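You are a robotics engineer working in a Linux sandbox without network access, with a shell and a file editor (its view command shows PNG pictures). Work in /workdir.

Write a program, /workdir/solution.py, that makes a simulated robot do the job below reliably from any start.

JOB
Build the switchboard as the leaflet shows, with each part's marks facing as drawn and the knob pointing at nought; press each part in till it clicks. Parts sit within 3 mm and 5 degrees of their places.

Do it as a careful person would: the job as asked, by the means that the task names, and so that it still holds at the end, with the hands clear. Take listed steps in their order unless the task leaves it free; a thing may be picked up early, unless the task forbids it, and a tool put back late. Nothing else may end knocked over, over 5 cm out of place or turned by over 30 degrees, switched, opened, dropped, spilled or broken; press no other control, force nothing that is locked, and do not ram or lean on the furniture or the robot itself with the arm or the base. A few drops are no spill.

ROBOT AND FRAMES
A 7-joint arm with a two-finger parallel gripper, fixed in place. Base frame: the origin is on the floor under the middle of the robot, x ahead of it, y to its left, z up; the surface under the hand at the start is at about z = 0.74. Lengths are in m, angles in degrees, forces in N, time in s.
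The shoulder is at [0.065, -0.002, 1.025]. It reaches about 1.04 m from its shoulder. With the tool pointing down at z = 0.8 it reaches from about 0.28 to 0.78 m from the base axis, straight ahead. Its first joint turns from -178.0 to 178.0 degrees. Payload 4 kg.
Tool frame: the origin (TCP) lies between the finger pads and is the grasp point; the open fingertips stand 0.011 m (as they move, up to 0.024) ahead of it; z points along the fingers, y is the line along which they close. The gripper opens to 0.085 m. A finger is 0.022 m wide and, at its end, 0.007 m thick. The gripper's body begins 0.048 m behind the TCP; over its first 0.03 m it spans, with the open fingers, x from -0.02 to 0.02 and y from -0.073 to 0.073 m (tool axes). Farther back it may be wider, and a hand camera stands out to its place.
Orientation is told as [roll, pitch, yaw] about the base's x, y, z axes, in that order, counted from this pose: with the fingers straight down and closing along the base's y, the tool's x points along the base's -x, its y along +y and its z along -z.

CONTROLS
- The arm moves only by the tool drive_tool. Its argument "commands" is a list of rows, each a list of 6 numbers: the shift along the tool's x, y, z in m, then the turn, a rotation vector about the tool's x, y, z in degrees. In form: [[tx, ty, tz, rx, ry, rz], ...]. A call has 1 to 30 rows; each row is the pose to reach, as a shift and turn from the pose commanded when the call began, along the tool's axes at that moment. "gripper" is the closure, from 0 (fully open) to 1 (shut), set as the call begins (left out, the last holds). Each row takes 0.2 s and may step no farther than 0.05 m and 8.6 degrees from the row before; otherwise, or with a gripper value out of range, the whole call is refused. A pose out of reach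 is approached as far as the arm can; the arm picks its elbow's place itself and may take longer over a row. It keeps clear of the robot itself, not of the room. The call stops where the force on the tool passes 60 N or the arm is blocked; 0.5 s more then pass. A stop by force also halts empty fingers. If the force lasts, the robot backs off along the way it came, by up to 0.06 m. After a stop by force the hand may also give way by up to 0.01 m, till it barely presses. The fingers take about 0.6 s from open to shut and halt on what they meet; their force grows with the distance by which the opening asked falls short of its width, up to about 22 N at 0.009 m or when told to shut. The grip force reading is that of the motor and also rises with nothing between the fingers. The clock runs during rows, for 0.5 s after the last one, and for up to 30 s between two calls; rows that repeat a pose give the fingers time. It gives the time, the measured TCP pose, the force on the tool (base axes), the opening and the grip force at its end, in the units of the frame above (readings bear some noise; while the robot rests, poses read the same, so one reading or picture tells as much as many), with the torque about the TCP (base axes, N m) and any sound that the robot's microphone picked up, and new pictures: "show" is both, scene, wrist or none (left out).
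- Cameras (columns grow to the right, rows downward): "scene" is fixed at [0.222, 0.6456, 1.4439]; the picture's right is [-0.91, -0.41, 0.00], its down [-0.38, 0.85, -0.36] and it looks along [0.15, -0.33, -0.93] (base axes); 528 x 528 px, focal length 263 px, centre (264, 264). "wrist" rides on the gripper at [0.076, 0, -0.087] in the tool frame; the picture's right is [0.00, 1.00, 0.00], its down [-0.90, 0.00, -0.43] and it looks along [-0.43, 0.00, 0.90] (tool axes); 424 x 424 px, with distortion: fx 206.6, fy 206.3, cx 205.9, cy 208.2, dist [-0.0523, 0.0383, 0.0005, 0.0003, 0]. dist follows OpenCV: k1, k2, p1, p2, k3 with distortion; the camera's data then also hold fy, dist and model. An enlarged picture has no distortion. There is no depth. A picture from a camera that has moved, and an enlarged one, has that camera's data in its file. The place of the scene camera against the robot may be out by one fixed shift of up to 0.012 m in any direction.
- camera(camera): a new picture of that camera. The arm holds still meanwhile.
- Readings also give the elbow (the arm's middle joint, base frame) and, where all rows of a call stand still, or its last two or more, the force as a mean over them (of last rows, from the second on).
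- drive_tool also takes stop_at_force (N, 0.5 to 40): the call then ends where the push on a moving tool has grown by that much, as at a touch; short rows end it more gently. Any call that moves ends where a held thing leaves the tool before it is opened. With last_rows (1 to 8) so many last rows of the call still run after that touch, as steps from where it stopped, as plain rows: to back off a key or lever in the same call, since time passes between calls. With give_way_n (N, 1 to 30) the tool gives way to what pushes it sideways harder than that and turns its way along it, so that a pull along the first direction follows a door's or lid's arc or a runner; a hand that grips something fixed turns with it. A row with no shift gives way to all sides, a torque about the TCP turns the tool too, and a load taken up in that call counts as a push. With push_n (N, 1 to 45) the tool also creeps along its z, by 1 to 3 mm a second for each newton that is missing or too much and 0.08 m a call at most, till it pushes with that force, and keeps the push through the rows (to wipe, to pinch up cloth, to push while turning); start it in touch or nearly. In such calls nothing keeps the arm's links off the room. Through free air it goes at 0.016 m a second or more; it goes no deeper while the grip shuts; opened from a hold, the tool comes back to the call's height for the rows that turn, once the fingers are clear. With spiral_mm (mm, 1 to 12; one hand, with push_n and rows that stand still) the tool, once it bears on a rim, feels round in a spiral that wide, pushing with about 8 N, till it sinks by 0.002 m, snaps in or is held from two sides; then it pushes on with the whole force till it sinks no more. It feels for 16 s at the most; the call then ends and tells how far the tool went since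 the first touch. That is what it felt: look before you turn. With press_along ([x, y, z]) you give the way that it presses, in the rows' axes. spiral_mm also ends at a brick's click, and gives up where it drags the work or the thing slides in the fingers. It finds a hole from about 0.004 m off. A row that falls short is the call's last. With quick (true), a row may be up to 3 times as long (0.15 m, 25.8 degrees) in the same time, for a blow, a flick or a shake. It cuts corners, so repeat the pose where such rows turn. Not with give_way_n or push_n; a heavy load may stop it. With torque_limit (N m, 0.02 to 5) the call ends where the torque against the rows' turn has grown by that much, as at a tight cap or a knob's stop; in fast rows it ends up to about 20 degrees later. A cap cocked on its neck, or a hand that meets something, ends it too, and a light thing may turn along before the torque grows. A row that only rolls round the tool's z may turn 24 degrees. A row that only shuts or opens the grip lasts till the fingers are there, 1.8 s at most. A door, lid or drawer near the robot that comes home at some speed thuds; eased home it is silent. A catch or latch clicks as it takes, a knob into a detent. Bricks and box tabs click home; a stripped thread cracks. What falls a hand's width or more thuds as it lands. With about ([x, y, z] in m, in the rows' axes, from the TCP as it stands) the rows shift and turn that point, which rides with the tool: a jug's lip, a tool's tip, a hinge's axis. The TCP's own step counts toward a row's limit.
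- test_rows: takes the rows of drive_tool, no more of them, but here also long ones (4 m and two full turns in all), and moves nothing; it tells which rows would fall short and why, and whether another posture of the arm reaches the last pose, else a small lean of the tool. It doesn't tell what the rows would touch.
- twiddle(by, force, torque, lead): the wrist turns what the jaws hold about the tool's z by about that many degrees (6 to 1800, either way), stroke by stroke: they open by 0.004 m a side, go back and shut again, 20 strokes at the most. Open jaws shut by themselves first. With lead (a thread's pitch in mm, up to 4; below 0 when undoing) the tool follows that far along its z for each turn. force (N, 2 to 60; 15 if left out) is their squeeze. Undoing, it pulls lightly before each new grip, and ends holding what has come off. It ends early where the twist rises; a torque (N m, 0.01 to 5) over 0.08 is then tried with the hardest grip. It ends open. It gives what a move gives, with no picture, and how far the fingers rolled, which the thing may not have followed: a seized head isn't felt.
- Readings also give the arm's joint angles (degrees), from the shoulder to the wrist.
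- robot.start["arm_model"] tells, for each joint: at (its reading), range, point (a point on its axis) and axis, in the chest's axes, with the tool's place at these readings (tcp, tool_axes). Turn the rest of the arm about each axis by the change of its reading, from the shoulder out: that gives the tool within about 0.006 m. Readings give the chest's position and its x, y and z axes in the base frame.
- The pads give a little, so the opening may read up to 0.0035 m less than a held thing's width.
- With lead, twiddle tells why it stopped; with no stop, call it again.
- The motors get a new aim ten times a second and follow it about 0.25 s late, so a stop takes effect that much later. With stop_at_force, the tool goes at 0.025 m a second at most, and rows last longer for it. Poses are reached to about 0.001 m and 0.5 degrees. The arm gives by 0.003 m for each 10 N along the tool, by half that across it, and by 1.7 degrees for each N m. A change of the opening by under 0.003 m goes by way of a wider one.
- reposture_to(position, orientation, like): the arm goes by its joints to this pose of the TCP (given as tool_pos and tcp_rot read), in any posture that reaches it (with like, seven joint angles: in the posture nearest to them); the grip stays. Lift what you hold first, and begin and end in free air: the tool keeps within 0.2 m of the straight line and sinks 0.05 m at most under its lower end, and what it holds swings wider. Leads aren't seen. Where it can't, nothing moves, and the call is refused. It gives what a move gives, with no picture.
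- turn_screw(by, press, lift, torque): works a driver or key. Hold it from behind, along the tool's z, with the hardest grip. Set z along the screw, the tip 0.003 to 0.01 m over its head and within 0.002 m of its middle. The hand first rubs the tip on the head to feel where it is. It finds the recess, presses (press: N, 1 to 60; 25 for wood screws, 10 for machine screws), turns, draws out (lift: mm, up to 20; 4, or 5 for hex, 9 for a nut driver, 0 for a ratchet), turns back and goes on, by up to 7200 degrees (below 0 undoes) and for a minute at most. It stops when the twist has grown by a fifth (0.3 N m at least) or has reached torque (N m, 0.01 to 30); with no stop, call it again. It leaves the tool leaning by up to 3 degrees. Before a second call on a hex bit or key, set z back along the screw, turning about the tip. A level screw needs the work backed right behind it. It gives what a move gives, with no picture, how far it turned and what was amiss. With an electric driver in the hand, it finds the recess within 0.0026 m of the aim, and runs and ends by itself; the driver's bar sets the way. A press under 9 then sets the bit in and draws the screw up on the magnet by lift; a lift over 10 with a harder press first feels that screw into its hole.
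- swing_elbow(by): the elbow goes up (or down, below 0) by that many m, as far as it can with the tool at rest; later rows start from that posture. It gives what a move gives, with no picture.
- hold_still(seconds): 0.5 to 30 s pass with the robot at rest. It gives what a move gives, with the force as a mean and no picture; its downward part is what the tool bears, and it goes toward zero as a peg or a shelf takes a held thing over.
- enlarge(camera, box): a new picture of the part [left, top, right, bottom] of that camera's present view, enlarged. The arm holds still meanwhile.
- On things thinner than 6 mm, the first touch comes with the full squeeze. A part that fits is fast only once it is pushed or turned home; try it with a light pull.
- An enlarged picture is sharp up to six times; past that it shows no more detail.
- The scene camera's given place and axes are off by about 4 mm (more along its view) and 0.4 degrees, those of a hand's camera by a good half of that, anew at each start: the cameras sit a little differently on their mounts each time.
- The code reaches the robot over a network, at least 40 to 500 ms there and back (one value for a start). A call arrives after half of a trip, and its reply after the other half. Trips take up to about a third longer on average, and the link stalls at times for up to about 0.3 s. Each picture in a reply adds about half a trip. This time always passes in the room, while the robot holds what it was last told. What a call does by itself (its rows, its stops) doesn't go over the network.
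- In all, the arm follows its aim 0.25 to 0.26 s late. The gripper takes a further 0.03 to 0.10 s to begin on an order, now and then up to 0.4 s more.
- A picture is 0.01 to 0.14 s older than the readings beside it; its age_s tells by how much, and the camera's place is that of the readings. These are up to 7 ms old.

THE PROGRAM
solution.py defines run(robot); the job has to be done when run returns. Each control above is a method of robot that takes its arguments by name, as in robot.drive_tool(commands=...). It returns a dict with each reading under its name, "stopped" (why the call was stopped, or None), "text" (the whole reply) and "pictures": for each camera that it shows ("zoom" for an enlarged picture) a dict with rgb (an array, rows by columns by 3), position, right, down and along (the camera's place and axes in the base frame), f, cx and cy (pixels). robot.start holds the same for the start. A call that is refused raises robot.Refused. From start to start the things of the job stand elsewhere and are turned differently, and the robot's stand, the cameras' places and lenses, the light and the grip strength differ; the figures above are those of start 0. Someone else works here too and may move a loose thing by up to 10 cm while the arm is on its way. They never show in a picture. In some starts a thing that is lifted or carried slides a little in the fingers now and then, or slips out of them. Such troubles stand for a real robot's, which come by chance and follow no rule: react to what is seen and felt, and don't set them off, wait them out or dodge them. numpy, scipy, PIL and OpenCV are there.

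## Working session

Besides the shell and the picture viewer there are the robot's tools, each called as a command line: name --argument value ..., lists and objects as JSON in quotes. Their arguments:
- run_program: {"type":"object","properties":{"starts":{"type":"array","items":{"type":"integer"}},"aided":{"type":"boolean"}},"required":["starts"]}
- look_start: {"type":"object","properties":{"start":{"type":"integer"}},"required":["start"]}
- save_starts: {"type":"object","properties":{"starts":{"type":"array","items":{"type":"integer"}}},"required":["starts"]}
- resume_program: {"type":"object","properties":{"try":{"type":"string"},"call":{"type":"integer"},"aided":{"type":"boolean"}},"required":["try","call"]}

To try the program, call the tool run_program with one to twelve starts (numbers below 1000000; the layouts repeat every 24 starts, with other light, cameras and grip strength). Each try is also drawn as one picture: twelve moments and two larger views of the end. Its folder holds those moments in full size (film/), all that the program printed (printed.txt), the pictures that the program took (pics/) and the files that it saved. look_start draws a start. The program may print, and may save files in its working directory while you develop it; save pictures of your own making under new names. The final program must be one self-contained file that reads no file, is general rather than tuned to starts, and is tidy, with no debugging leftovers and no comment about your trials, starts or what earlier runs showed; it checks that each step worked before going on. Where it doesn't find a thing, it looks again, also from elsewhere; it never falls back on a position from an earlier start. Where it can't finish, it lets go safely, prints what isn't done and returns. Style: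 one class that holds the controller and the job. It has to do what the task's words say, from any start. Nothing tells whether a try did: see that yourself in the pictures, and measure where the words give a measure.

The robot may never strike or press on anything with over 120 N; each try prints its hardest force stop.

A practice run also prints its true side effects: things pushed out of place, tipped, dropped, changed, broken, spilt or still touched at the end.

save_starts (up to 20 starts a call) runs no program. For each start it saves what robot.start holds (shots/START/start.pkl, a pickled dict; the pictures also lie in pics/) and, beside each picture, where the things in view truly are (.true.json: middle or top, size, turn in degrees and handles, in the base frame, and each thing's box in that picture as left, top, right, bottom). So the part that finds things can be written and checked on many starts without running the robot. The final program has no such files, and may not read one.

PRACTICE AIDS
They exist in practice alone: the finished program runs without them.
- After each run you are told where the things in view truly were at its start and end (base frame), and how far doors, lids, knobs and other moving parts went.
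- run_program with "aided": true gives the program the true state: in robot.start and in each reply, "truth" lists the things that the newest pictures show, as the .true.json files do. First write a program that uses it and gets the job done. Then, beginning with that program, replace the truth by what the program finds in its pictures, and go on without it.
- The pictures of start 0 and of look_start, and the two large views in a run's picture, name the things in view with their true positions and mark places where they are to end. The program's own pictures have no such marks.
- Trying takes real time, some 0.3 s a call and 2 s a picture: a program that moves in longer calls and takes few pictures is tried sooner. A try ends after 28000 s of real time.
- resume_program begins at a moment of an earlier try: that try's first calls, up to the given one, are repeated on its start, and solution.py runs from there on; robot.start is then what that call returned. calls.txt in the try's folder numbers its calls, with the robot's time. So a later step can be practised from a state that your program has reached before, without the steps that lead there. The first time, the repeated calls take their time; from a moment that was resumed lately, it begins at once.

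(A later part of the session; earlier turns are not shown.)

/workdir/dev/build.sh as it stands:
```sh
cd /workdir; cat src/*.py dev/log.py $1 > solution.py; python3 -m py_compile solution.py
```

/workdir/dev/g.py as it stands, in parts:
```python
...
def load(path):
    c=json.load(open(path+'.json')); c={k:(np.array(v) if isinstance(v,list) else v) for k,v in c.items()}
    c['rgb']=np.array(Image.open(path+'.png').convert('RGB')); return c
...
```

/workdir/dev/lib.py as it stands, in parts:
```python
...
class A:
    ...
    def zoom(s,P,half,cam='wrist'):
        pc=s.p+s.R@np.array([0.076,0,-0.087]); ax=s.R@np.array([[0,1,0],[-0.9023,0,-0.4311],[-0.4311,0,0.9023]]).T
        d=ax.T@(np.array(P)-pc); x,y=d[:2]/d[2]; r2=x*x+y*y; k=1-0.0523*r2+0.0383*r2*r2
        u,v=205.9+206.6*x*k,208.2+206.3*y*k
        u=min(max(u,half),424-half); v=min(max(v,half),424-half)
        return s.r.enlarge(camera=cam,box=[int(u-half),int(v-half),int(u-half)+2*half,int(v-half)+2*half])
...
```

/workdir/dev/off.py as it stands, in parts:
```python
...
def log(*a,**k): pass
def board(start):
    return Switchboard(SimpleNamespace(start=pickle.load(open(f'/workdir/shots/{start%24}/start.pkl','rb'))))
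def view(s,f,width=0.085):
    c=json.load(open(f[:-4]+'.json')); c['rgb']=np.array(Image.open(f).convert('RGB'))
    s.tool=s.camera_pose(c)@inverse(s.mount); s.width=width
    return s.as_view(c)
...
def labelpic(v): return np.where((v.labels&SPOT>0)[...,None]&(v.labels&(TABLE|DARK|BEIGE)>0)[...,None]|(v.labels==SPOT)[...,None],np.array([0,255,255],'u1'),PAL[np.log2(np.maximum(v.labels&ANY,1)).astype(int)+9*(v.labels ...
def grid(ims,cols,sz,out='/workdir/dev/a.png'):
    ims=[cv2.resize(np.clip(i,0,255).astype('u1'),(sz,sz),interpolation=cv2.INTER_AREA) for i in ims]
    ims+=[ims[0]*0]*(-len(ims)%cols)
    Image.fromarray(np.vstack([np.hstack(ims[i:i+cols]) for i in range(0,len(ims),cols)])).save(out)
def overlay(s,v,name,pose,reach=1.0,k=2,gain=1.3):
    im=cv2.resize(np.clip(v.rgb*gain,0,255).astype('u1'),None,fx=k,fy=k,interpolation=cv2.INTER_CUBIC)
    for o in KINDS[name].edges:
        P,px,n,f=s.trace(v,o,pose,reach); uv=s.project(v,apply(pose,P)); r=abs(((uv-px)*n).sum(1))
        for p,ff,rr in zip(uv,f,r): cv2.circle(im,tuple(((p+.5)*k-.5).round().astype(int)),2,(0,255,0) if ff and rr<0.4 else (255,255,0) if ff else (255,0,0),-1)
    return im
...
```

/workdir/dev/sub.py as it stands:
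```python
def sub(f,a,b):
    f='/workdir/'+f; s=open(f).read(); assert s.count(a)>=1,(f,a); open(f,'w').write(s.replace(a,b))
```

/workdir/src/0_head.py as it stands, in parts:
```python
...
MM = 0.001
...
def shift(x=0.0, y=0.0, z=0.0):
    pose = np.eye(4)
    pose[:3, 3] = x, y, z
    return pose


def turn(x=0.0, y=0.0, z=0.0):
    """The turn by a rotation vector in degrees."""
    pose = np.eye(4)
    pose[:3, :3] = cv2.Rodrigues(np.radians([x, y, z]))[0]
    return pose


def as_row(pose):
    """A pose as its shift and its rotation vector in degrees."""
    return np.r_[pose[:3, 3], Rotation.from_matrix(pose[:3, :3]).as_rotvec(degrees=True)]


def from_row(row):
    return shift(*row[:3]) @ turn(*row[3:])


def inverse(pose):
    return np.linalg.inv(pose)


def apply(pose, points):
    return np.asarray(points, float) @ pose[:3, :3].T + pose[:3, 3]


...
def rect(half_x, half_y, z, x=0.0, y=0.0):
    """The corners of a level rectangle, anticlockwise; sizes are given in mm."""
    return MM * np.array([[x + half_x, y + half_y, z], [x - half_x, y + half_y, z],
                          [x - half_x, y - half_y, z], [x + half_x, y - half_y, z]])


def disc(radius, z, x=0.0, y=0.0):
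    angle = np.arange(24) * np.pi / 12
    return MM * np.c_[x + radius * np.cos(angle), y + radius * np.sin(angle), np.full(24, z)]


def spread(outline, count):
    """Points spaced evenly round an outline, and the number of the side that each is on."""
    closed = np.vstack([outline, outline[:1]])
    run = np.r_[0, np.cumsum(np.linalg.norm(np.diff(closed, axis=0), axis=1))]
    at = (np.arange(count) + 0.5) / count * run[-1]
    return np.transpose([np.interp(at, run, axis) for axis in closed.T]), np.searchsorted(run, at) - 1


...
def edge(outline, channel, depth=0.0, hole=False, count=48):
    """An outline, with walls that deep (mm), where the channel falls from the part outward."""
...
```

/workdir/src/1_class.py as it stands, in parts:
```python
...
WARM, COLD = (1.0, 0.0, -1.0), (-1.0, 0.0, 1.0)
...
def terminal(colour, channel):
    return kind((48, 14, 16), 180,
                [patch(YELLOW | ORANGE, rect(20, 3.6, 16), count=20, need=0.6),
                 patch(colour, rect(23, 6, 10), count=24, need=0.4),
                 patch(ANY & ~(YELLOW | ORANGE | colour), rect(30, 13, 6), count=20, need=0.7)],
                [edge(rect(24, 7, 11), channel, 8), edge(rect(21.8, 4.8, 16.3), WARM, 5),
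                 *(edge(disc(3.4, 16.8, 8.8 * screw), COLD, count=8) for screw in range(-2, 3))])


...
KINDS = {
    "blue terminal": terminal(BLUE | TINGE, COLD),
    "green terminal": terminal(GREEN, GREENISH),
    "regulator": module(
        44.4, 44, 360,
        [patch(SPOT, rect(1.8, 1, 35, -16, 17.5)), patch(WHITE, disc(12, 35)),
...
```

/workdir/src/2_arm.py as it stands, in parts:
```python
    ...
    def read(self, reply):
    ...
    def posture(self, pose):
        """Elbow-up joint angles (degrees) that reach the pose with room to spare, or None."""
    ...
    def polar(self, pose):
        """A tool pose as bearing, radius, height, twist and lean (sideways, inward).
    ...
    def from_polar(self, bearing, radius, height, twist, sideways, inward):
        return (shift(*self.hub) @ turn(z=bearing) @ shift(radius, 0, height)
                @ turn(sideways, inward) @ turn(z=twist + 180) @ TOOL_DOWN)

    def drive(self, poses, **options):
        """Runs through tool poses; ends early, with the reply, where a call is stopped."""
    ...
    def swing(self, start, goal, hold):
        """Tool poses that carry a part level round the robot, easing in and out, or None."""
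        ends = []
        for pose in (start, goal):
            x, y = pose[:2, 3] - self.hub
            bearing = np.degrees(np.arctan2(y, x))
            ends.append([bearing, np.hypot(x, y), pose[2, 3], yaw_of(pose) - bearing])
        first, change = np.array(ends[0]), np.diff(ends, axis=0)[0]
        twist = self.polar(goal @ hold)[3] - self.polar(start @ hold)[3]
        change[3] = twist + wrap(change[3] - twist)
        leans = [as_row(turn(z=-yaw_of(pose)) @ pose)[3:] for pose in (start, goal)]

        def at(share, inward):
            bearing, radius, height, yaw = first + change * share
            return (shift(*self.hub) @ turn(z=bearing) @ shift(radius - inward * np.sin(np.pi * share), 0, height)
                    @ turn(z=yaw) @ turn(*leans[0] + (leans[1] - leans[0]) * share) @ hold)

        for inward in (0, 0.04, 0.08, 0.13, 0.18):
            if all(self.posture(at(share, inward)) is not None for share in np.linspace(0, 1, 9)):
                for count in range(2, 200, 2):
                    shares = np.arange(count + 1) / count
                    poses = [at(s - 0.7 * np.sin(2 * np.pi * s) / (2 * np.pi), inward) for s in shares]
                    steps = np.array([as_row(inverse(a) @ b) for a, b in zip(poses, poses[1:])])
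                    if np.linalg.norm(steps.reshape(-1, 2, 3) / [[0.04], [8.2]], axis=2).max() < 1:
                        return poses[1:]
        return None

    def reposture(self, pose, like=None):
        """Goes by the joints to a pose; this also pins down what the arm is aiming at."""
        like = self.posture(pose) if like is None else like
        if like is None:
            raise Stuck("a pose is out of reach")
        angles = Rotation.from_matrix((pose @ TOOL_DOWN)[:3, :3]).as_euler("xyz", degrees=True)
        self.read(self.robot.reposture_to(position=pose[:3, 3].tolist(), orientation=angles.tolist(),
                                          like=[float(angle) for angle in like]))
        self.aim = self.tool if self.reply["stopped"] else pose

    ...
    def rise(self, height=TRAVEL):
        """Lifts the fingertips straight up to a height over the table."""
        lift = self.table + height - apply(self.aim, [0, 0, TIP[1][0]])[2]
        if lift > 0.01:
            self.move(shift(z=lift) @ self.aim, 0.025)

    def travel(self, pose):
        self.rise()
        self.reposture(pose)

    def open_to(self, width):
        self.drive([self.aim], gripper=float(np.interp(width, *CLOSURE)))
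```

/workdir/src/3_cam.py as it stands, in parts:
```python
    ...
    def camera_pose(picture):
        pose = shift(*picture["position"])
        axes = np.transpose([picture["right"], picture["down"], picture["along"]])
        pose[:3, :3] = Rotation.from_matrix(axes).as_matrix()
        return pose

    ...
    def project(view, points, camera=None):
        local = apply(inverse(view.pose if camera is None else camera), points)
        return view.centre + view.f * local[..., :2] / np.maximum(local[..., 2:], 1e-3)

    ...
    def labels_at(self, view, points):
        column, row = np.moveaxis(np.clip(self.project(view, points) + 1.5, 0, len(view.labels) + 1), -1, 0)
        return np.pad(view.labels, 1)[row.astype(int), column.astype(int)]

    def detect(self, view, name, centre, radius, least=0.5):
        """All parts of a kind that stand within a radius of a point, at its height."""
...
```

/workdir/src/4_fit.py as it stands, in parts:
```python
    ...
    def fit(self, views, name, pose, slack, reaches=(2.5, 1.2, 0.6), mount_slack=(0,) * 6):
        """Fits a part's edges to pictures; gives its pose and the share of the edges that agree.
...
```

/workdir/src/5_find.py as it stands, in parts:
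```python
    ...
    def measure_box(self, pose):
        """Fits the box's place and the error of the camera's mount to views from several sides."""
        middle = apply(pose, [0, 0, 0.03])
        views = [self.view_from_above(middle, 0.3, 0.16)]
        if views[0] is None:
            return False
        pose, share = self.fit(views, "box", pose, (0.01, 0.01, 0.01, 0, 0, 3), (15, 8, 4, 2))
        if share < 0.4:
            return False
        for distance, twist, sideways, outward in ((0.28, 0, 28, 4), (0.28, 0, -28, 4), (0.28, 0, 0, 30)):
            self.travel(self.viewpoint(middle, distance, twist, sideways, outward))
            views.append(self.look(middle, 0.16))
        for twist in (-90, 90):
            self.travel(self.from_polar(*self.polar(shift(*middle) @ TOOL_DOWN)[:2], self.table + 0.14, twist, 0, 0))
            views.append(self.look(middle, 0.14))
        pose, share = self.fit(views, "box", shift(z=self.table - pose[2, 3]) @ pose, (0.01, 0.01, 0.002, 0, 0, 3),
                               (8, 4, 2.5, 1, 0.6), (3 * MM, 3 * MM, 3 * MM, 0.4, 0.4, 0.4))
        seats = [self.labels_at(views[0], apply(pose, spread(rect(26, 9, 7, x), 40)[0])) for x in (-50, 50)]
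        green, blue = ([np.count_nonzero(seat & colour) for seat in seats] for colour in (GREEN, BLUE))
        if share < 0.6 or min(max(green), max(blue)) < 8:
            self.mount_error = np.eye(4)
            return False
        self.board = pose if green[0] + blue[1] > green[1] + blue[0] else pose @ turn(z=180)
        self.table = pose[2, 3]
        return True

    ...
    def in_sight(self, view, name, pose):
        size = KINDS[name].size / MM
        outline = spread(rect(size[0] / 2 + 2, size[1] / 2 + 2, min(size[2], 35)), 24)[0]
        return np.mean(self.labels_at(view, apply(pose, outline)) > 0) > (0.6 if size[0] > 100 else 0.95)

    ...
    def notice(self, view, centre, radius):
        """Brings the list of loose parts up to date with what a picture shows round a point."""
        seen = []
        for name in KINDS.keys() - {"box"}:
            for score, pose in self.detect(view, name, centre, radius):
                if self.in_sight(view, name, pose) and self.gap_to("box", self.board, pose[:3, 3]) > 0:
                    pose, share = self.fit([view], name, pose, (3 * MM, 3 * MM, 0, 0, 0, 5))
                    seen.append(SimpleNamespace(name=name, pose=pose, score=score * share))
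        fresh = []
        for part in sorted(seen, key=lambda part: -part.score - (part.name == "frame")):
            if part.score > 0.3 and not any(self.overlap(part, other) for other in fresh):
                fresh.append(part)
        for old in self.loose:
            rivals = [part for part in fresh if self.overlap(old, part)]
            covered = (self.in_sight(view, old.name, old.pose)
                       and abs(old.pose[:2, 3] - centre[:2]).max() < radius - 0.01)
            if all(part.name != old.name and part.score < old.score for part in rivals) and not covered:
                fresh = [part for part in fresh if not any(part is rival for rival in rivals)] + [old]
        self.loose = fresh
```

```bash
cd /workdir && cat > dev/t9.py <<'E'
exec(open('dev/off.py').read())
ims=[]
for st in (0,4,6,11,13,19,20,22):
    d=f'runs/011_start{st}'; B=np.load(d+'/box.npy'); s=board(st)
    fs=sorted(f for f in glob.glob(d+'/pics/*.png') if 'scene' not in f)
    # leaflet plane: base at Y=.27, leaning back 30 deg
    u,w=np.meshgrid(np.linspace(-.25,.25,600),np.linspace(.36,-.02,456))
    P=np.stack([u,0.27+w*np.sin(np.radians(30)),w*np.cos(np.radians(30))],-1)
    best=None
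    for f in fs:
        c=json.load(open(f[:-4]+'.json')); rgb=np.array(Image.open(f).convert('RGB'))
        v=SimpleNamespace(pose=s.camera_pose(c),f=c['f'],centre=np.array([c['cx'],c['cy']])-.5)
        for Bk in (B if B.shape==(4,4) else None,):
            uv=s.project(v,apply(Bk,P)); ok=((uv>0)&(uv<423)).all(-1)
            area=len(np.unique((uv[ok]).astype(int)@[1,1000]))
            if best is None or area>best[0]: best=(area,cv2.remap(rgb,uv[...,0].astype('f4'),uv[...,1].astype('f4'),cv2.INTER_CUBIC),f)
    print(st,best[0],best[2]); ims.append(best[1])
grid(ims,4,450)
E
python3 dev/t9.py
```

```text
0 15919 runs/011_start0/pics/000_wrist.png
4 35916 runs/011_start4/pics/026_zoom.png
6 36647 runs/011_start6/pics/025_zoom.png
11 38273 runs/011_start11/pics/023_zoom.png
13 36354 runs/011_start13/pics/028_zoom.png
19 37258 runs/011_start19/pics/027_zoom.png
20 39023 runs/011_start20/pics/022_zoom.png
22 8642 runs/011_start22/pics/000_wrist.png
```

View /workdir/dev/a.png

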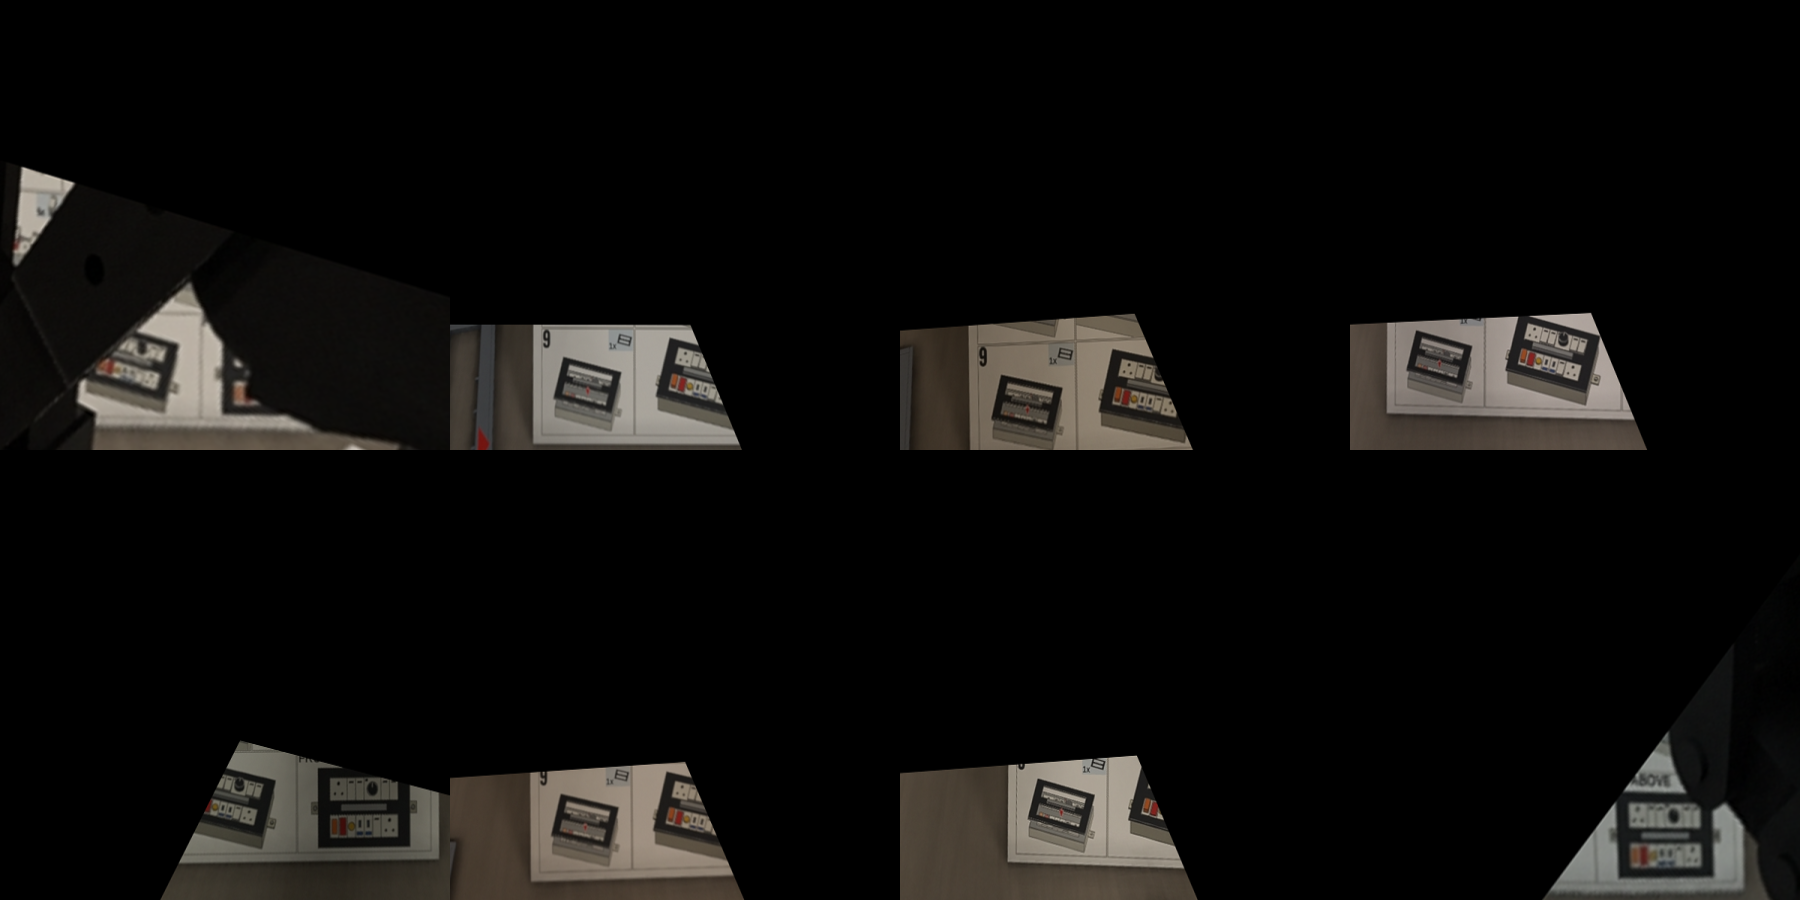

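```bash
cd /workdir && cat > dev/p.py <<'E'
exec(open('dev/sub.py').read())
sub('src/1_class.py',"edge(rect(21.8, 4.8, 16.3), WARM, 5),\n                 *(edge(disc(3.4, 16.8, 8.8 * screw)","edge(rect(21.9, 4.85, 16.2), WARM, 5),\n                 *(edge(disc(2.8, 16.6, 8.8 * screw)")
sub('src/5_find.py',"pose, share = self.fit([view], name, pose, (3 * MM, 3 * MM, 0, 0, 0, 5))","pose, share = self.fit([view], name, pose, (3 * MM, 3 * MM, 0, 0, 0, 5), (4, 2.5, 1.2, 0.6))")
sub('src/5_find.py','''        if views[0] is None:
            return False
        pose, share = self.fit(views, "box", pose, (0.01, 0.01, 0.01, 0, 0, 3), (15, 8, 4, 2))
''','''        hits = self.detect(views[0], "box", pose[:3, 3], 0.06, 0.25) if views[0] else []
        if not hits:
            return False
        pose, share = self.fit(views, "box", hits[0][1], (0.01, 0.01, 0.01, 0, 0, 3), (10, 6, 4, 2))
        middle = apply(pose, [0, 0, 0.03])
''')
s=open('src/2_arm.py').read()
a=s.index("        for inward in (0, 0.04, 0.08"); b=s.index("    def reposture(")
s=s[:a]+'''        return self.pace(at)

    def arc(self, goal):
        """Tool poses that lead the empty hand round the robot to a pose, or None."""
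        first = self.polar(self.aim)
        change = self.polar(goal) - first
        return self.pace(lambda share, inward: self.from_polar(*first + change * share - inward * np.eye(6)[1]))

    def pace(self, at):
        """Spaces poses along a path, easing in and out; the path bows inward till it is in reach."""
        for bow in (0, 0.04, 0.08, 0.13, 0.18):
            def bowed(share):
                return at(share, bow * np.sin(np.pi * share))

            if all(self.posture(bowed(share)) is not None for share in np.arange(1, 9) / 8):
                for count in range(2, 200, 2):
                    shares = np.arange(count + 1) / count
                    poses = [bowed(share - 0.7 * np.sin(2 * np.pi * share) / (2 * np.pi)) for share in shares]
                    steps = np.array([as_row(inverse(a) @ b) for a, b in zip(poses, poses[1:])])
                    if np.linalg.norm(steps.reshape(-1, 2, 3) / [[0.045], [8.2]], axis=2).max() < 1:
                        return poses[1:]
        return None

'''+s[b:]
s=s.replace("shift(radius - inward * np.sin(np.pi * share), 0, height)","shift(radius - inward, 0, height)")
s=s.replace("level round the robot, easing in and out, or None","level round the robot, or None")
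s=s.replace('''        self.rise()
        self.reposture(pose)
''','''        self.rise()
        path = self.arc(pose)
        if path is not None:
            self.drive(path)
        self.reposture(pose)
''')
open('src/2_arm.py','w').write(s)
E
python3 dev/p.py && sh dev/build.sh && cat dev/t5.py && python3 dev/t5.py 2>&1 | tail -30
```

```text
__name__='x'
exec(open('dev/t6.py').read())
NM={'green earth terminal':'green terminal','blue neutral terminal':'blue terminal','grid frame':'frame','socket module':'socket','rocker switch':'rocker','fan regulator':'regulator','red indicator':'indicator','usb module':'usb','regulator knob':'knob'}
ST=((-0.14,-0.18),(-0.42,-0.18),(-0.42,0.16),(-0.14,0.16),(0.14,0.16),(0.42,0.16),(0.42,-0.18),(0.14,-0.18))
for st in map(int,sys.argv[1:]):
    s,B,fs=calib(st); B0=np.load(f'runs/011_start{st}/box.npy'); hits=[]
    for (x,y),f in zip(ST,fs[-8:]):
        v=view(s,f); P=apply(B0,[x,y,0]); P[2]=0.74
        for n in KINDS:
            if n!='box':
                for sc,p in s.detect(v,n,P,0.22,0.5):
                    p,q=s.fit([v],n,p,[.003,.003,0,0,0,5]); hits.append((sc*q,n,p,sc,q,s.tool))
    hits.sort(key=lambda h:-h[0]); keep=[]
    for h in hits:
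        if all(np.linalg.norm(h[2][:2,3]-k[2][:2,3])>0.02 for k in keep): keep.append(h)
    T=[(NM.get(t['name'],t['name']),np.array(t['centre'][:2]),t['yaw']) for t in truth(st)]
    out=[]; E=[]
    for _,n,p,sc,q,tool in keep[:24]:
        m=[t for t in T if np.linalg.norm(t[1]-p[:2,3])<0.015]
        if m: 
            T=[t for t in T if t is not m[0]]; e=np.r_[np.r_[p[:2,3]-m[0][1],0]@tool[:3,:2]*1e3,wrap(yaw_of(p)-m[0][2],KINDS[n].symmetry)]; E.append(e)
        out.append('%s %d,%d'%(n[:6],sc*100,q*100)+(('' if m[0][0]==n else ' WRONG '+m[0][0])+(' %s'%e.round(1) if abs(e).max()>1.5 else '') if m else ' ?%s'%np.round(apply(inverse(B),p[:3,3])[:2],2)))
    print('; '.join(out)); print('  MISSED',[(t[0],np.round(apply(inverse(B),np.r_[t[1],0.74])[:2],2)) for t in T],'err',np.median(E,0).round(2),np.std(E,0).round(2))
```

run_program --starts '[10]'

```text
start 10: the program crashed; ended at 1343 s after 732 calls; force stops 0; side effects: none; picture: runs/019_start10/film.png
truly, at the start (base frame, m): green earth terminal middle [0.433, -0.25, 0.748], turned 109.0 degrees; blue neutral terminal middle [0.425, -0.333, 0.748], turned 34.0 degrees; grid frame middle [0.767, 0.242, 0.745], turned 92.0 degrees; socket module middle [0.559, 0.232, 0.757], turned -1.0 degrees; rocker switch middle [0.552, 0.127, 0.759], turned -92.0 degrees; rocker switch middle [0.593, 0.173, 0.759], turned -102.0 degrees; fan regulator middle [0.552, 0.361, 0.762], turned -165.0 degrees; rocker switch middle [0.577, 0.079, 0.759], turned 62.0 degrees; rocker switch middle [0.447, 0.192, 0.759], turned -102.0 degrees; fuse module middle [0.37, -0.074, 0.757], turned 85.0 degrees; red indicator middle [0.624, -0.32, 0.759], turned 39.0 degrees; bell push middle [0.469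, -0.173, 0.76], turned 20.0 degrees; usb module middle [0.843, -0.221, 0.757], turned 61.0 degrees; usb module middle [0.518, -0.362, 0.757], turned 148.0 degrees; rocker switch middle [0.375, 0.02, 0.759], turned -147.0 degrees; socket module middle [0.561, -0.286, 0.757], turned 95.0 degrees
truly, at the end (base frame, m): grid frame middle [0.645, -0.1, 0.784], turned -90.0 degrees; socket module middle [0.682, -0.033, 0.781], turned -91.0 degrees; rocker switch middle [0.682, -0.156, 0.783], turned -90.0 degrees; rocker switch middle [0.607, -0.134, 0.783], turned -90.0 degrees; fan regulator middle [0.682, -0.123, 0.786], turned -90.0 degrees; rocker switch middle [0.682, -0.179, 0.783], turned -90.0 degrees; rocker switch middle [0.682, -0.089, 0.783], turned -90.0 degrees; fuse module middle [0.607, -0.022, 0.781], turned 90.0 degrees; red indicator middle [0.607, -0.044, 0.782], turned 90.0 degrees; bell push middle [0.607, -0.067, 0.783], turned 90.0 degrees; usb module middle [0.607, -0.089, 0.781], turned -90.0 degrees; usb module middle [0.607, -0.112, 0.781], turned -90.0 degrees; rocker switch middle [0.682, -0.066, 0.783], turned -90.0 degrees; socket module middle [0.607, -0.168, 0.781], turned -90.0 degrees; regulator knob middle [0.682, -0.123, 0.807], turned -89.0 degrees; fuse carrier middle [0.608, -0.021, 0.798], turned -90.0 degrees
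Traceback (most recent call last):
  File "solution.py", line 1015, in run
    Switchboard(robot).build()
    ~~~~~~~~~~~~~~~~~~~~~~~~^^
  File "solution.py", line 1011, in build
    self.install(name, self.board @ shift(*MM * np.array(place)), height * MM)
    ~~~~~~~~~~~~^^^^^^^^^^^^^^^^^^^^^^^^^^^^^^^^^^^^^^^^^^^^^^^^^^^^^^^^^^^^^^
  File "solution.py", line 1003, in install
    raise Stuck(f"the {name} could not be taken")
<run_path>.Stuck: the cover could not be taken
```

```bash
cd /workdir; cat runs/019_start10/log.txt
```

```text
box [644.8 -100.6 740.1 -0.0 -0.0 -90.5] [0.3 -1.3 2.3 0.1 -0.3 0.5]
[('bell p', np.float64(1.0)), ('fuse m', np.float64(0.91)), ('blue t', np.float64(0.51)), ('green ', np.float64(0.48)), ('usb', np.float64(1.0)), ('knob', np.float64(0.65)), ('knob', np.float64(0.32)), ('indica', np.float64(1.0)), ('fuse c', np.float64(0.88)), ('socket', np.float64(0.76)), ('usb', np.float64(1.0)), ('rocker', np.float64(0.4)), ('regula', np.float64(0.37)), ('regula', np.float64(0.33)), ('rocker', np.float64(0.91)), ('rocker', np.float64(0.88)), ('rocker', np.float64(0.88)), ('rocker', np.float64(0.76)), ('socket', np.float64(0.63)), ('frame', np.float64(0.77)), ('regula', np.float64(0.8)), ('rocker', np.float64(0.76))]
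blue terminal 126 0.507 [-42.46   0.49   0.77 -14.41   0.     0.  ]
  pre [0.2 0.1 0.0 0.0 0.0 0.0] 0.871
  grip [0.4 0.0 -0.5 0.0 0.0 0.0] 0
  hand [0.1 -0.1 0.0 0.0 0.0 -0.1] 0.883 [0.3 -1.1 0.4 -2.5 -0.8 -0.7] 0.865
  touch [0.3 -0.6 0.3 0.1 0.1 -0.2] ['snap']
green terminal 151 0.324 [-35.83   0.47   0.77 -36.11   0.     0.  ]
  hover failed
green terminal 157 0.915 [-33.85   0.45   0.77 -37.55   0.     0.  ]
  pre [-0.2 0.1 0.0 0.0 0.0 -0.1] 0.985
  grip [-0.1 0.4 0.1 0.1 -0.1 0.2] 0.0002
  hand [-0.1 0.4 0.0 -0.0 -0.0 -0.4] 0.959 [-0.4 0.7 0.2 0.8 0.5 -0.3] 0.958
  touch [-0.0 0.3 0.2 0.1 0.0 0.2] ['snap']
 stage [ 11.62   0.69   0.76 -10.39   0.     0.  ] 0.0285
  pre [-0.0 0.0 0.0 0.0 0.0 0.0] 0
 stage [ 11.54   0.69   0.76 -10.43   0.     0.  ] 0.0285
  hover failed
 stage [ 15.83   0.74   0.77 -14.06  -1.94  -7.76] 0.0285
  pre [-0.8 -0.5 0.0 0.0 0.0 0.0] 0.8
  grip [0.3 0.5 -0.1 0.2 -0.1 0.1] 0.0005
  hand [-0.1 -0.4 0.0 0.0 -0.0 -0.3] 0.743 [-0.1 -0.5 0.3 0.4 -0.2 -0.3] 0.826
  down [0.6 0.4 0.2 -0.1 -0.1 0.2]
frame 308 1 [-9.76  0.59  0.81 69.49  0.    0.  ]
  pre [0.3 1.0 0.0 0.0 0.0 -0.3] 0.742
  grip [-0.1 0.0 -0.2 0.0 0.0 0.0] 0.0002
  hand [-0.0 -0.1 0.0 0.0 0.0 0.2] 0.72 [0.0 -0.2 0.2 0.1 -0.1 0.1] 0.744
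  touch [-0.2 0.2 -0.0 -0.0 0.1 0.0] ['snap']
regulator 335 0.8 [ 36.37   0.61   0.79 -22.     0.     0.  ]
  pre [-0.1 0.2 0.0 0.0 0.0 -0.1] 1
  grip [0.3 0.3 0.0 -0.1 -0.2 0.1] 0.0002
  hand [-0.2 0.2 -0.0 0.0 -0.0 -0.6] 1 [-0.3 0.2 0.1 0.1 0.0 -0.6] 1
  touch [0.3 0.9 24.7 0.1 -0.0 -0.2] []
  SPIRAL [-0.5 0.1 -0.1 -0.3 -0.0 0.1] ['snap']
socket 364 0.627 [ 24.96   0.55   0.79 -26.21   0.     0.  ]
  pre [-0.2 -0.4 0.0 0.0 0.0 -0.0] 1
  grip [0.3 -0.0 0.2 0.0 -0.2 0.1] 0.0005
  hand [0.3 0.2 0.0 0.0 0.0 -0.6] 0.967 [0.3 -0.0 -0.2 -0.3 -0.2 -0.4] 1
  touch [-0.0 -0.9 25.2 0.2 -0.2 -0.3] []
  SPIRAL [-0.7 -0.2 -0.4 0.2 -0.0 -0.3] ['snap']
socket 394 0.761 [-29.66   0.58   0.79 -55.7    0.     0.  ]
  pre [0.2 -0.3 0.0 0.0 0.0 -0.1] 1
  grip [0.0 0.1 0.5 0.1 -0.1 0.1] 0.0007
  hand [-0.7 -0.1 0.0 0.0 -0.0 -0.1] 1 [0.0 -0.3 -0.6 -0.2 -0.6 -0.2] 1
  touch [-0.3 0.9 0.0 0.1 -0.0 -0.1] ['snap']
rocker 424 0.756 [ 3.71  0.32  0.79 29.3   0.    0.  ]
  pre [0.1 0.2 0.0 0.0 0.0 -0.0] 0.942
  grip [-0.3 0.3 0.6 0.2 0.0 0.0] 0.0007
  hand [-0.3 -0.2 0.0 0.0 -0.0 0.1] 0.773 [-0.3 -0.2 -0.2 -0.1 0.3 -0.0] 0.758
  touch [-0.7 -0.0 -0.3 0.2 -0.0 -0.1] ['snap']
rocker 448 0.988 [26.45  0.43  0.79 51.16  0.    0.  ]
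  pre [0.0 0.3 0.0 0.0 0.0 0.1] 0.953
  grip [0.2 -0.2 0.2 -0.1 0.0 -0.2] 0.0002
  hand [-0.9 -0.8 0.0 0.0 0.0 -0.1] 0.742 [-1.6 -2.0 7.9 -0.3 -6.9 -0.3] 0.875
  touch [-0.4 -0.2 8.1 -0.0 0.2 0.1] []
  SPIRAL [-0.9 0.2 -0.3 0.1 0.1 0.1] ['snap']
rocker 476 0.884 [14.53  0.51  0.79 73.12  0.    0.  ]
  pre [-0.0 0.3 0.0 0.0 0.0 0.1] 0.953
  grip [-0.3 0.1 -0.3 -0.1 -0.1 0.0] 0.0002
  hand [-0.2 -0.1 -0.0 -0.0 -0.0 -0.4] 0.924 [-0.4 -0.2 0.1 -0.1 0.3 -0.5] 0.909
  touch [-0.8 0.6 -0.2 -0.1 0.0 0.0] ['snap']
rocker 499 0.716 [ 8.77  0.52  0.79 53.23  0.    0.  ]
  pre [0.0 -0.5 0.0 0.0 0.0 -0.1] 0.965
  grip [-0.0 0.1 -0.2 -0.1 0.1 -0.2] 0.0007
  hand [-0.5 -0.1 0.0 0.0 -0.0 0.0] 0.742 [-0.1 -0.2 0.3 -0.1 -0.3 0.0] 0.754
  touch [-0.4 0.9 -0.2 -0.1 0.1 0.2] ['snap']
rocker 526 1 [17.98  0.56  0.79 59.52  0.    0.  ]
  pre [-0.1 0.3 0.0 0.0 0.0 0.1] 0.953
  grip [0.3 0.1 0.2 -0.0 -0.2 -0.2] 0.0008
  hand [-0.2 -0.1 0.0 -0.0 0.0 -0.4] 0.727 [-0.4 0.0 -0.0 0.2 0.4 -0.2] 0.727
  touch [-0.0 0.4 -0.2 -0.1 -0.1 0.0] ['snap']
usb 555 1 [-38.36   0.59   0.79   6.09   0.     0.  ]
  pre [-0.2 -0.0 0.0 0.0 0.0 -0.1] 0.99
  grip [-0.1 0.0 0.5 -0.1 0.2 0.2] 0.0007
  hand [-0.3 -0.9 0.0 0.0 -0.0 -0.5] 0.818 [0.2 -1.3 -0.6 -0.5 -0.2 -0.8] 0.803
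  touch [-0.1 0.3 -0.4 0.2 0.0 0.2] ['snap']
 stage [-15.72   0.81   0.79 -13.16  -4.55 -19.48] 0.022
  pre [0.1 -0.1 0.0 0.0 0.0 -0.0] 1
  grip [0.2 0.1 -0.1 -0.3 -0.0 0.0] 0.0001
  hand [-0.1 -0.2 0.0 0.0 0.0 -0.2] 1 [-0.4 -0.1 -0.2 0.2 0.5 -0.1] 1
  down [0.3 -0.0 -0.2 0.0 -0.1 0.1]
usb 614 1 [-34.59   0.6    0.79  76.92   0.     0.  ]
  pre [0.0 -0.1 0.0 0.0 0.0 -0.0] 0.99
  grip [-0.5 -0.1 0.3 -0.1 0.0 -0.1] 0.0004
  hand [-0.2 -0.1 0.0 0.0 -0.0 0.2] 1 [-0.3 0.0 -0.2 0.2 -0.1 0.1] 0.987
  touch [0.5 -0.2 8.8 0.1 -0.0 0.0] []
  SPIRAL [0.0 0.0 -0.4 -0.2 -0.0 0.1] ['snap']
bell push 646 1 [-22.96   0.45   0.79  42.47   0.     0.  ]
  pre [-0.2 -0.2 0.0 0.0 0.0 -0.1] 0.966
  grip [0.1 -0.1 0.0 -0.1 0.2 -0.1] 0.0008
  hand [0.4 0.3 0.0 -0.0 -0.0 0.2] 0.829 [0.3 0.3 -0.2 -0.1 -0.1 0.3] 0.829
  touch [0.1 0.1 -0.1 0.0 -0.0 0.1] ['snap']
indicator 672 1 [-29.6    0.65   0.79  67.81   0.     0.  ]
  pre [-0.1 -0.3 0.0 0.0 0.0 -0.0] 1
  grip [0.4 0.2 0.1 0.2 0.1 -0.0] 0.0005
  hand [0.1 -0.0 0.0 0.0 0.0 -0.0] 0.682 [5.1 0.2 2.4 1.2 -6.2 -1.0] 0.784
  touch [0.2 0.4 -0.0 0.1 -0.1 0.0] ['snap']
fuse module 696 0.913 [-13.3    0.32   0.79 -82.68   0.     0.  ]
  pre [-0.0 0.1 0.0 0.0 0.0 -0.0] 1
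  grip [-0.1 -0.2 0.4 0.1 0.0 0.2] 0.0006
  hand [0.7 0.6 0.0 0.0 -0.0 -0.1] 1 [-0.0 0.6 1.1 -0.1 -0.3 -0.2] 1
  touch [-0.4 0.3 4.4 -0.2 0.3 0.0] []
  SPIRAL [-0.3 0.6 -0.2 0.1 0.1 0.0] ['snap']
fuse carrier 727 0.905 [-21.12   0.75   0.78  18.48   3.8  -11.38]
  pre [0.2 -0.0 0.0 0.0 0.0 -0.4] 1
  grip [-0.5 -0.2 0.2 -0.2 0.1 -0.0] 0.0001
  hand [-0.1 -0.0 0.0 -0.0 0.0 1.7] 0.533 [3.9 0.2 6.3 0.6 -1.2 0.1] 0.586
  touch [0.4 0.1 2.7 -0.2 0.1 -0.0] []
  SPIRAL [0.4 -0.0 0.8 -0.3 0.2 -0.2] ['snap']
knob 755 0.735 [-35.34   0.67   0.77  23.26   0.     0.  ]
  pre [-0.3 -0.1 0.0 0.0 0.0 -0.6] 0.986
  grip [-0.2 0.1 0.0 -0.2 0.1 -0.2] 0.0001
  hand [-0.0 0.3 0.0 0.0 0.0 1.0] 0.983 [0.4 0.1 -0.5 -1.2 0.6 1.0] 0.966
  touch [0.8 1.0 9.2 -0.1 -0.1 0.1] []
  SPIRAL [-1.1 0.4 -0.1 0.0 -0.4 0.0] ['snap']
```

View /workdir/runs/019_start10/film.png

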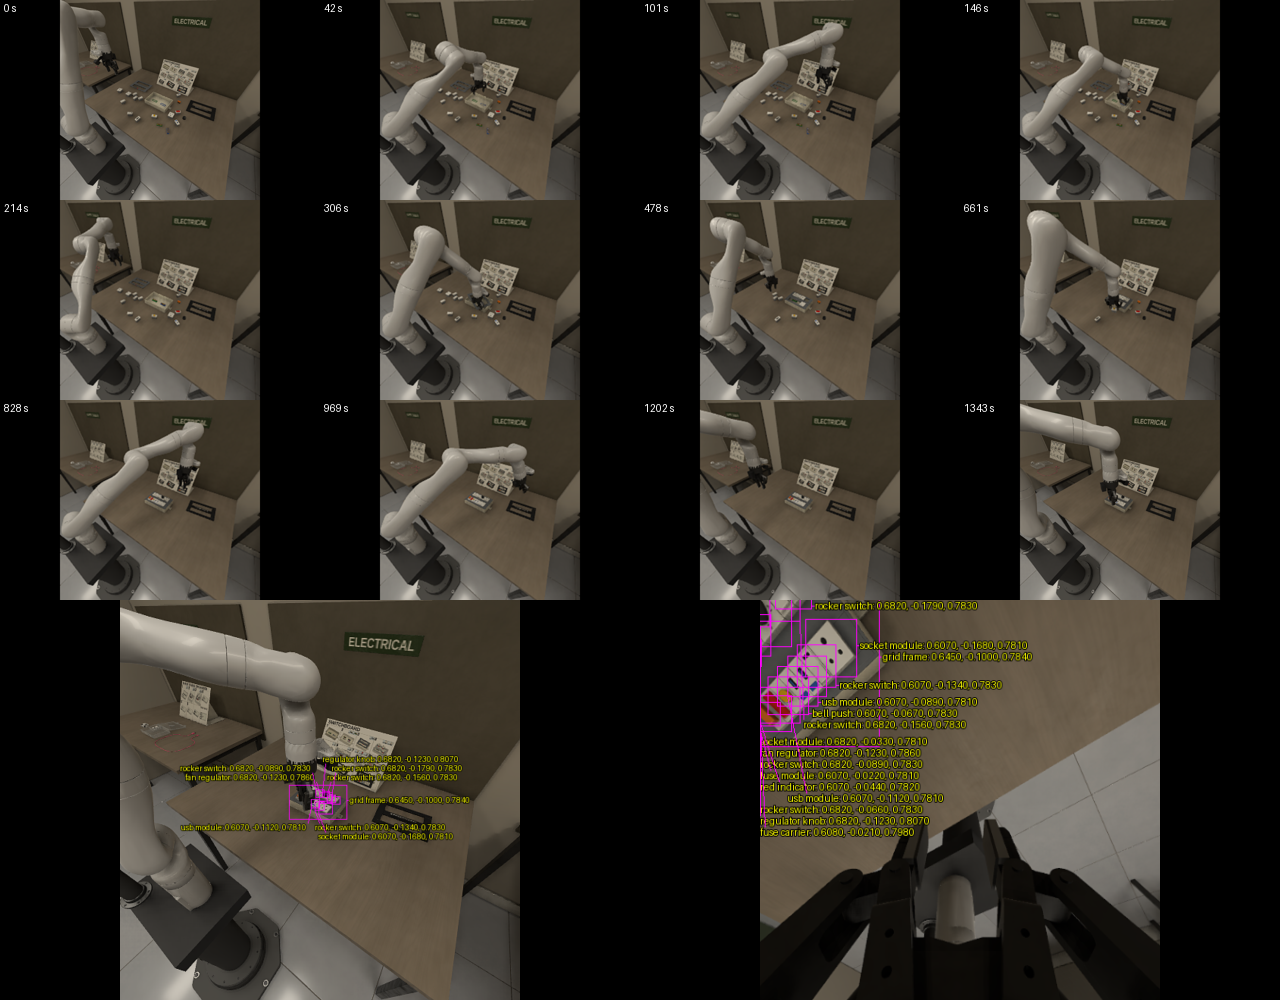

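```bash
cd /workdir && cat >> dev/off.py <<'E'
def replay(d):
    """board with calibration of a run (from its log) and the list of its zoom pictures"""
    st=int(d.rstrip('/').split('start')[-1]); s=board(st)
    line=[l for l in open(d+'/log.txt') if l.startswith('box')][0]
    B,E=[np.array(x.split(),float)*[1e-3,1e-3,1e-3,1,1,1] for x in re.findall(r'\[(.*?)\]',line)[:2]]
    c=json.load(open(d+'/pics/000_wrist.json'))
    s.board=from_row(B); s.table=B[2]
    fs=sorted(glob.glob(d+'/pics/*zoom.png')); view(s,fs[0]); s.mount_error=from_row(E)
    return s,fs
E
ls runs/019_start10/pics | head -30 | tr '\n' ' '; cat > dev/t.py <<'E'
exec(open('dev/off.py').read())
s,fs=replay('runs/019_start10'); ims=[]
C=shift(0.7931,-0.4832,0.74)@turn(z=-85.2)
for f in fs[7:19]:
    v=view(s,f)
    if np.mean(s.labels_at(v,apply(C,spread(rect(120,80,7),40)[0]))>0)>0.3:
        hits=s.detect(v,'cover',C[:3,3],0.05,0.1)
        print(f,s.in_sight(v,'cover',C),[(round(h[0],2),s.fit([v],'cover',h[1],(.003,.003,0,0,0,5),(4,2.5,1.2,.6))[1]) for h in hits], [np.mean(s.labels_at(v,apply(C,p))&c>0).round(2) for c,p,n in KINDS['cover'].patches])
        ims+=[overlay(s,v,'cover',C),labelpic(v)]
grid(ims,4,420)
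E
python3 dev/t.py
```

```text
000_scene.json 000_scene.png 000_wrist.json 000_wrist.png 005_zoom.json 005_zoom.png 009_zoom.json 009_zoom.png 012_zoom.json 012_zoom.png 016_zoom.json 016_zoom.png 020_zoom.json 020_zoom.png 024_zoom.json 024_zoom.png 029_zoom.json 029_zoom.png 033_zoom.json 033_zoom.png 037_zoom.json 037_zoom.png 041_zoom.json 041_zoom.png 045_zoom.json 045_zoom.png 049_zoom.json 049_zoom.png 053_zoom.json 053_zoom.png runs/019_start10/pics/057_zoom.png False [(0.29, np.float64(0.2727272727272727))] [np.float64(0.44), np.float64(0.31), np.float64(0.31), np.float64(0.44), np.float64(0.0), np.float64(0.0)]
runs/019_start10/pics/061_zoom.png False [] [np.float64(0.38), np.float64(0.12), np.float64(0.22), np.float64(0.38), np.float64(0.0), np.float64(1.0)]
runs/019_start10/pics/065_zoom.png True [(1.0, np.float64(0.8591549295774648))] [np.float64(1.0), np.float64(0.88), np.float64(1.0), np.float64(0.94), np.float64(0.88), np.float64(1.0)]
runs/019_start10/pics/069_zoom.png True [(0.46, np.float64(0.42758620689655175))] [np.float64(0.66), np.float64(0.62), np.float64(0.78), np.float64(0.62), np.float64(0.0), np.float64(1.0)]
```

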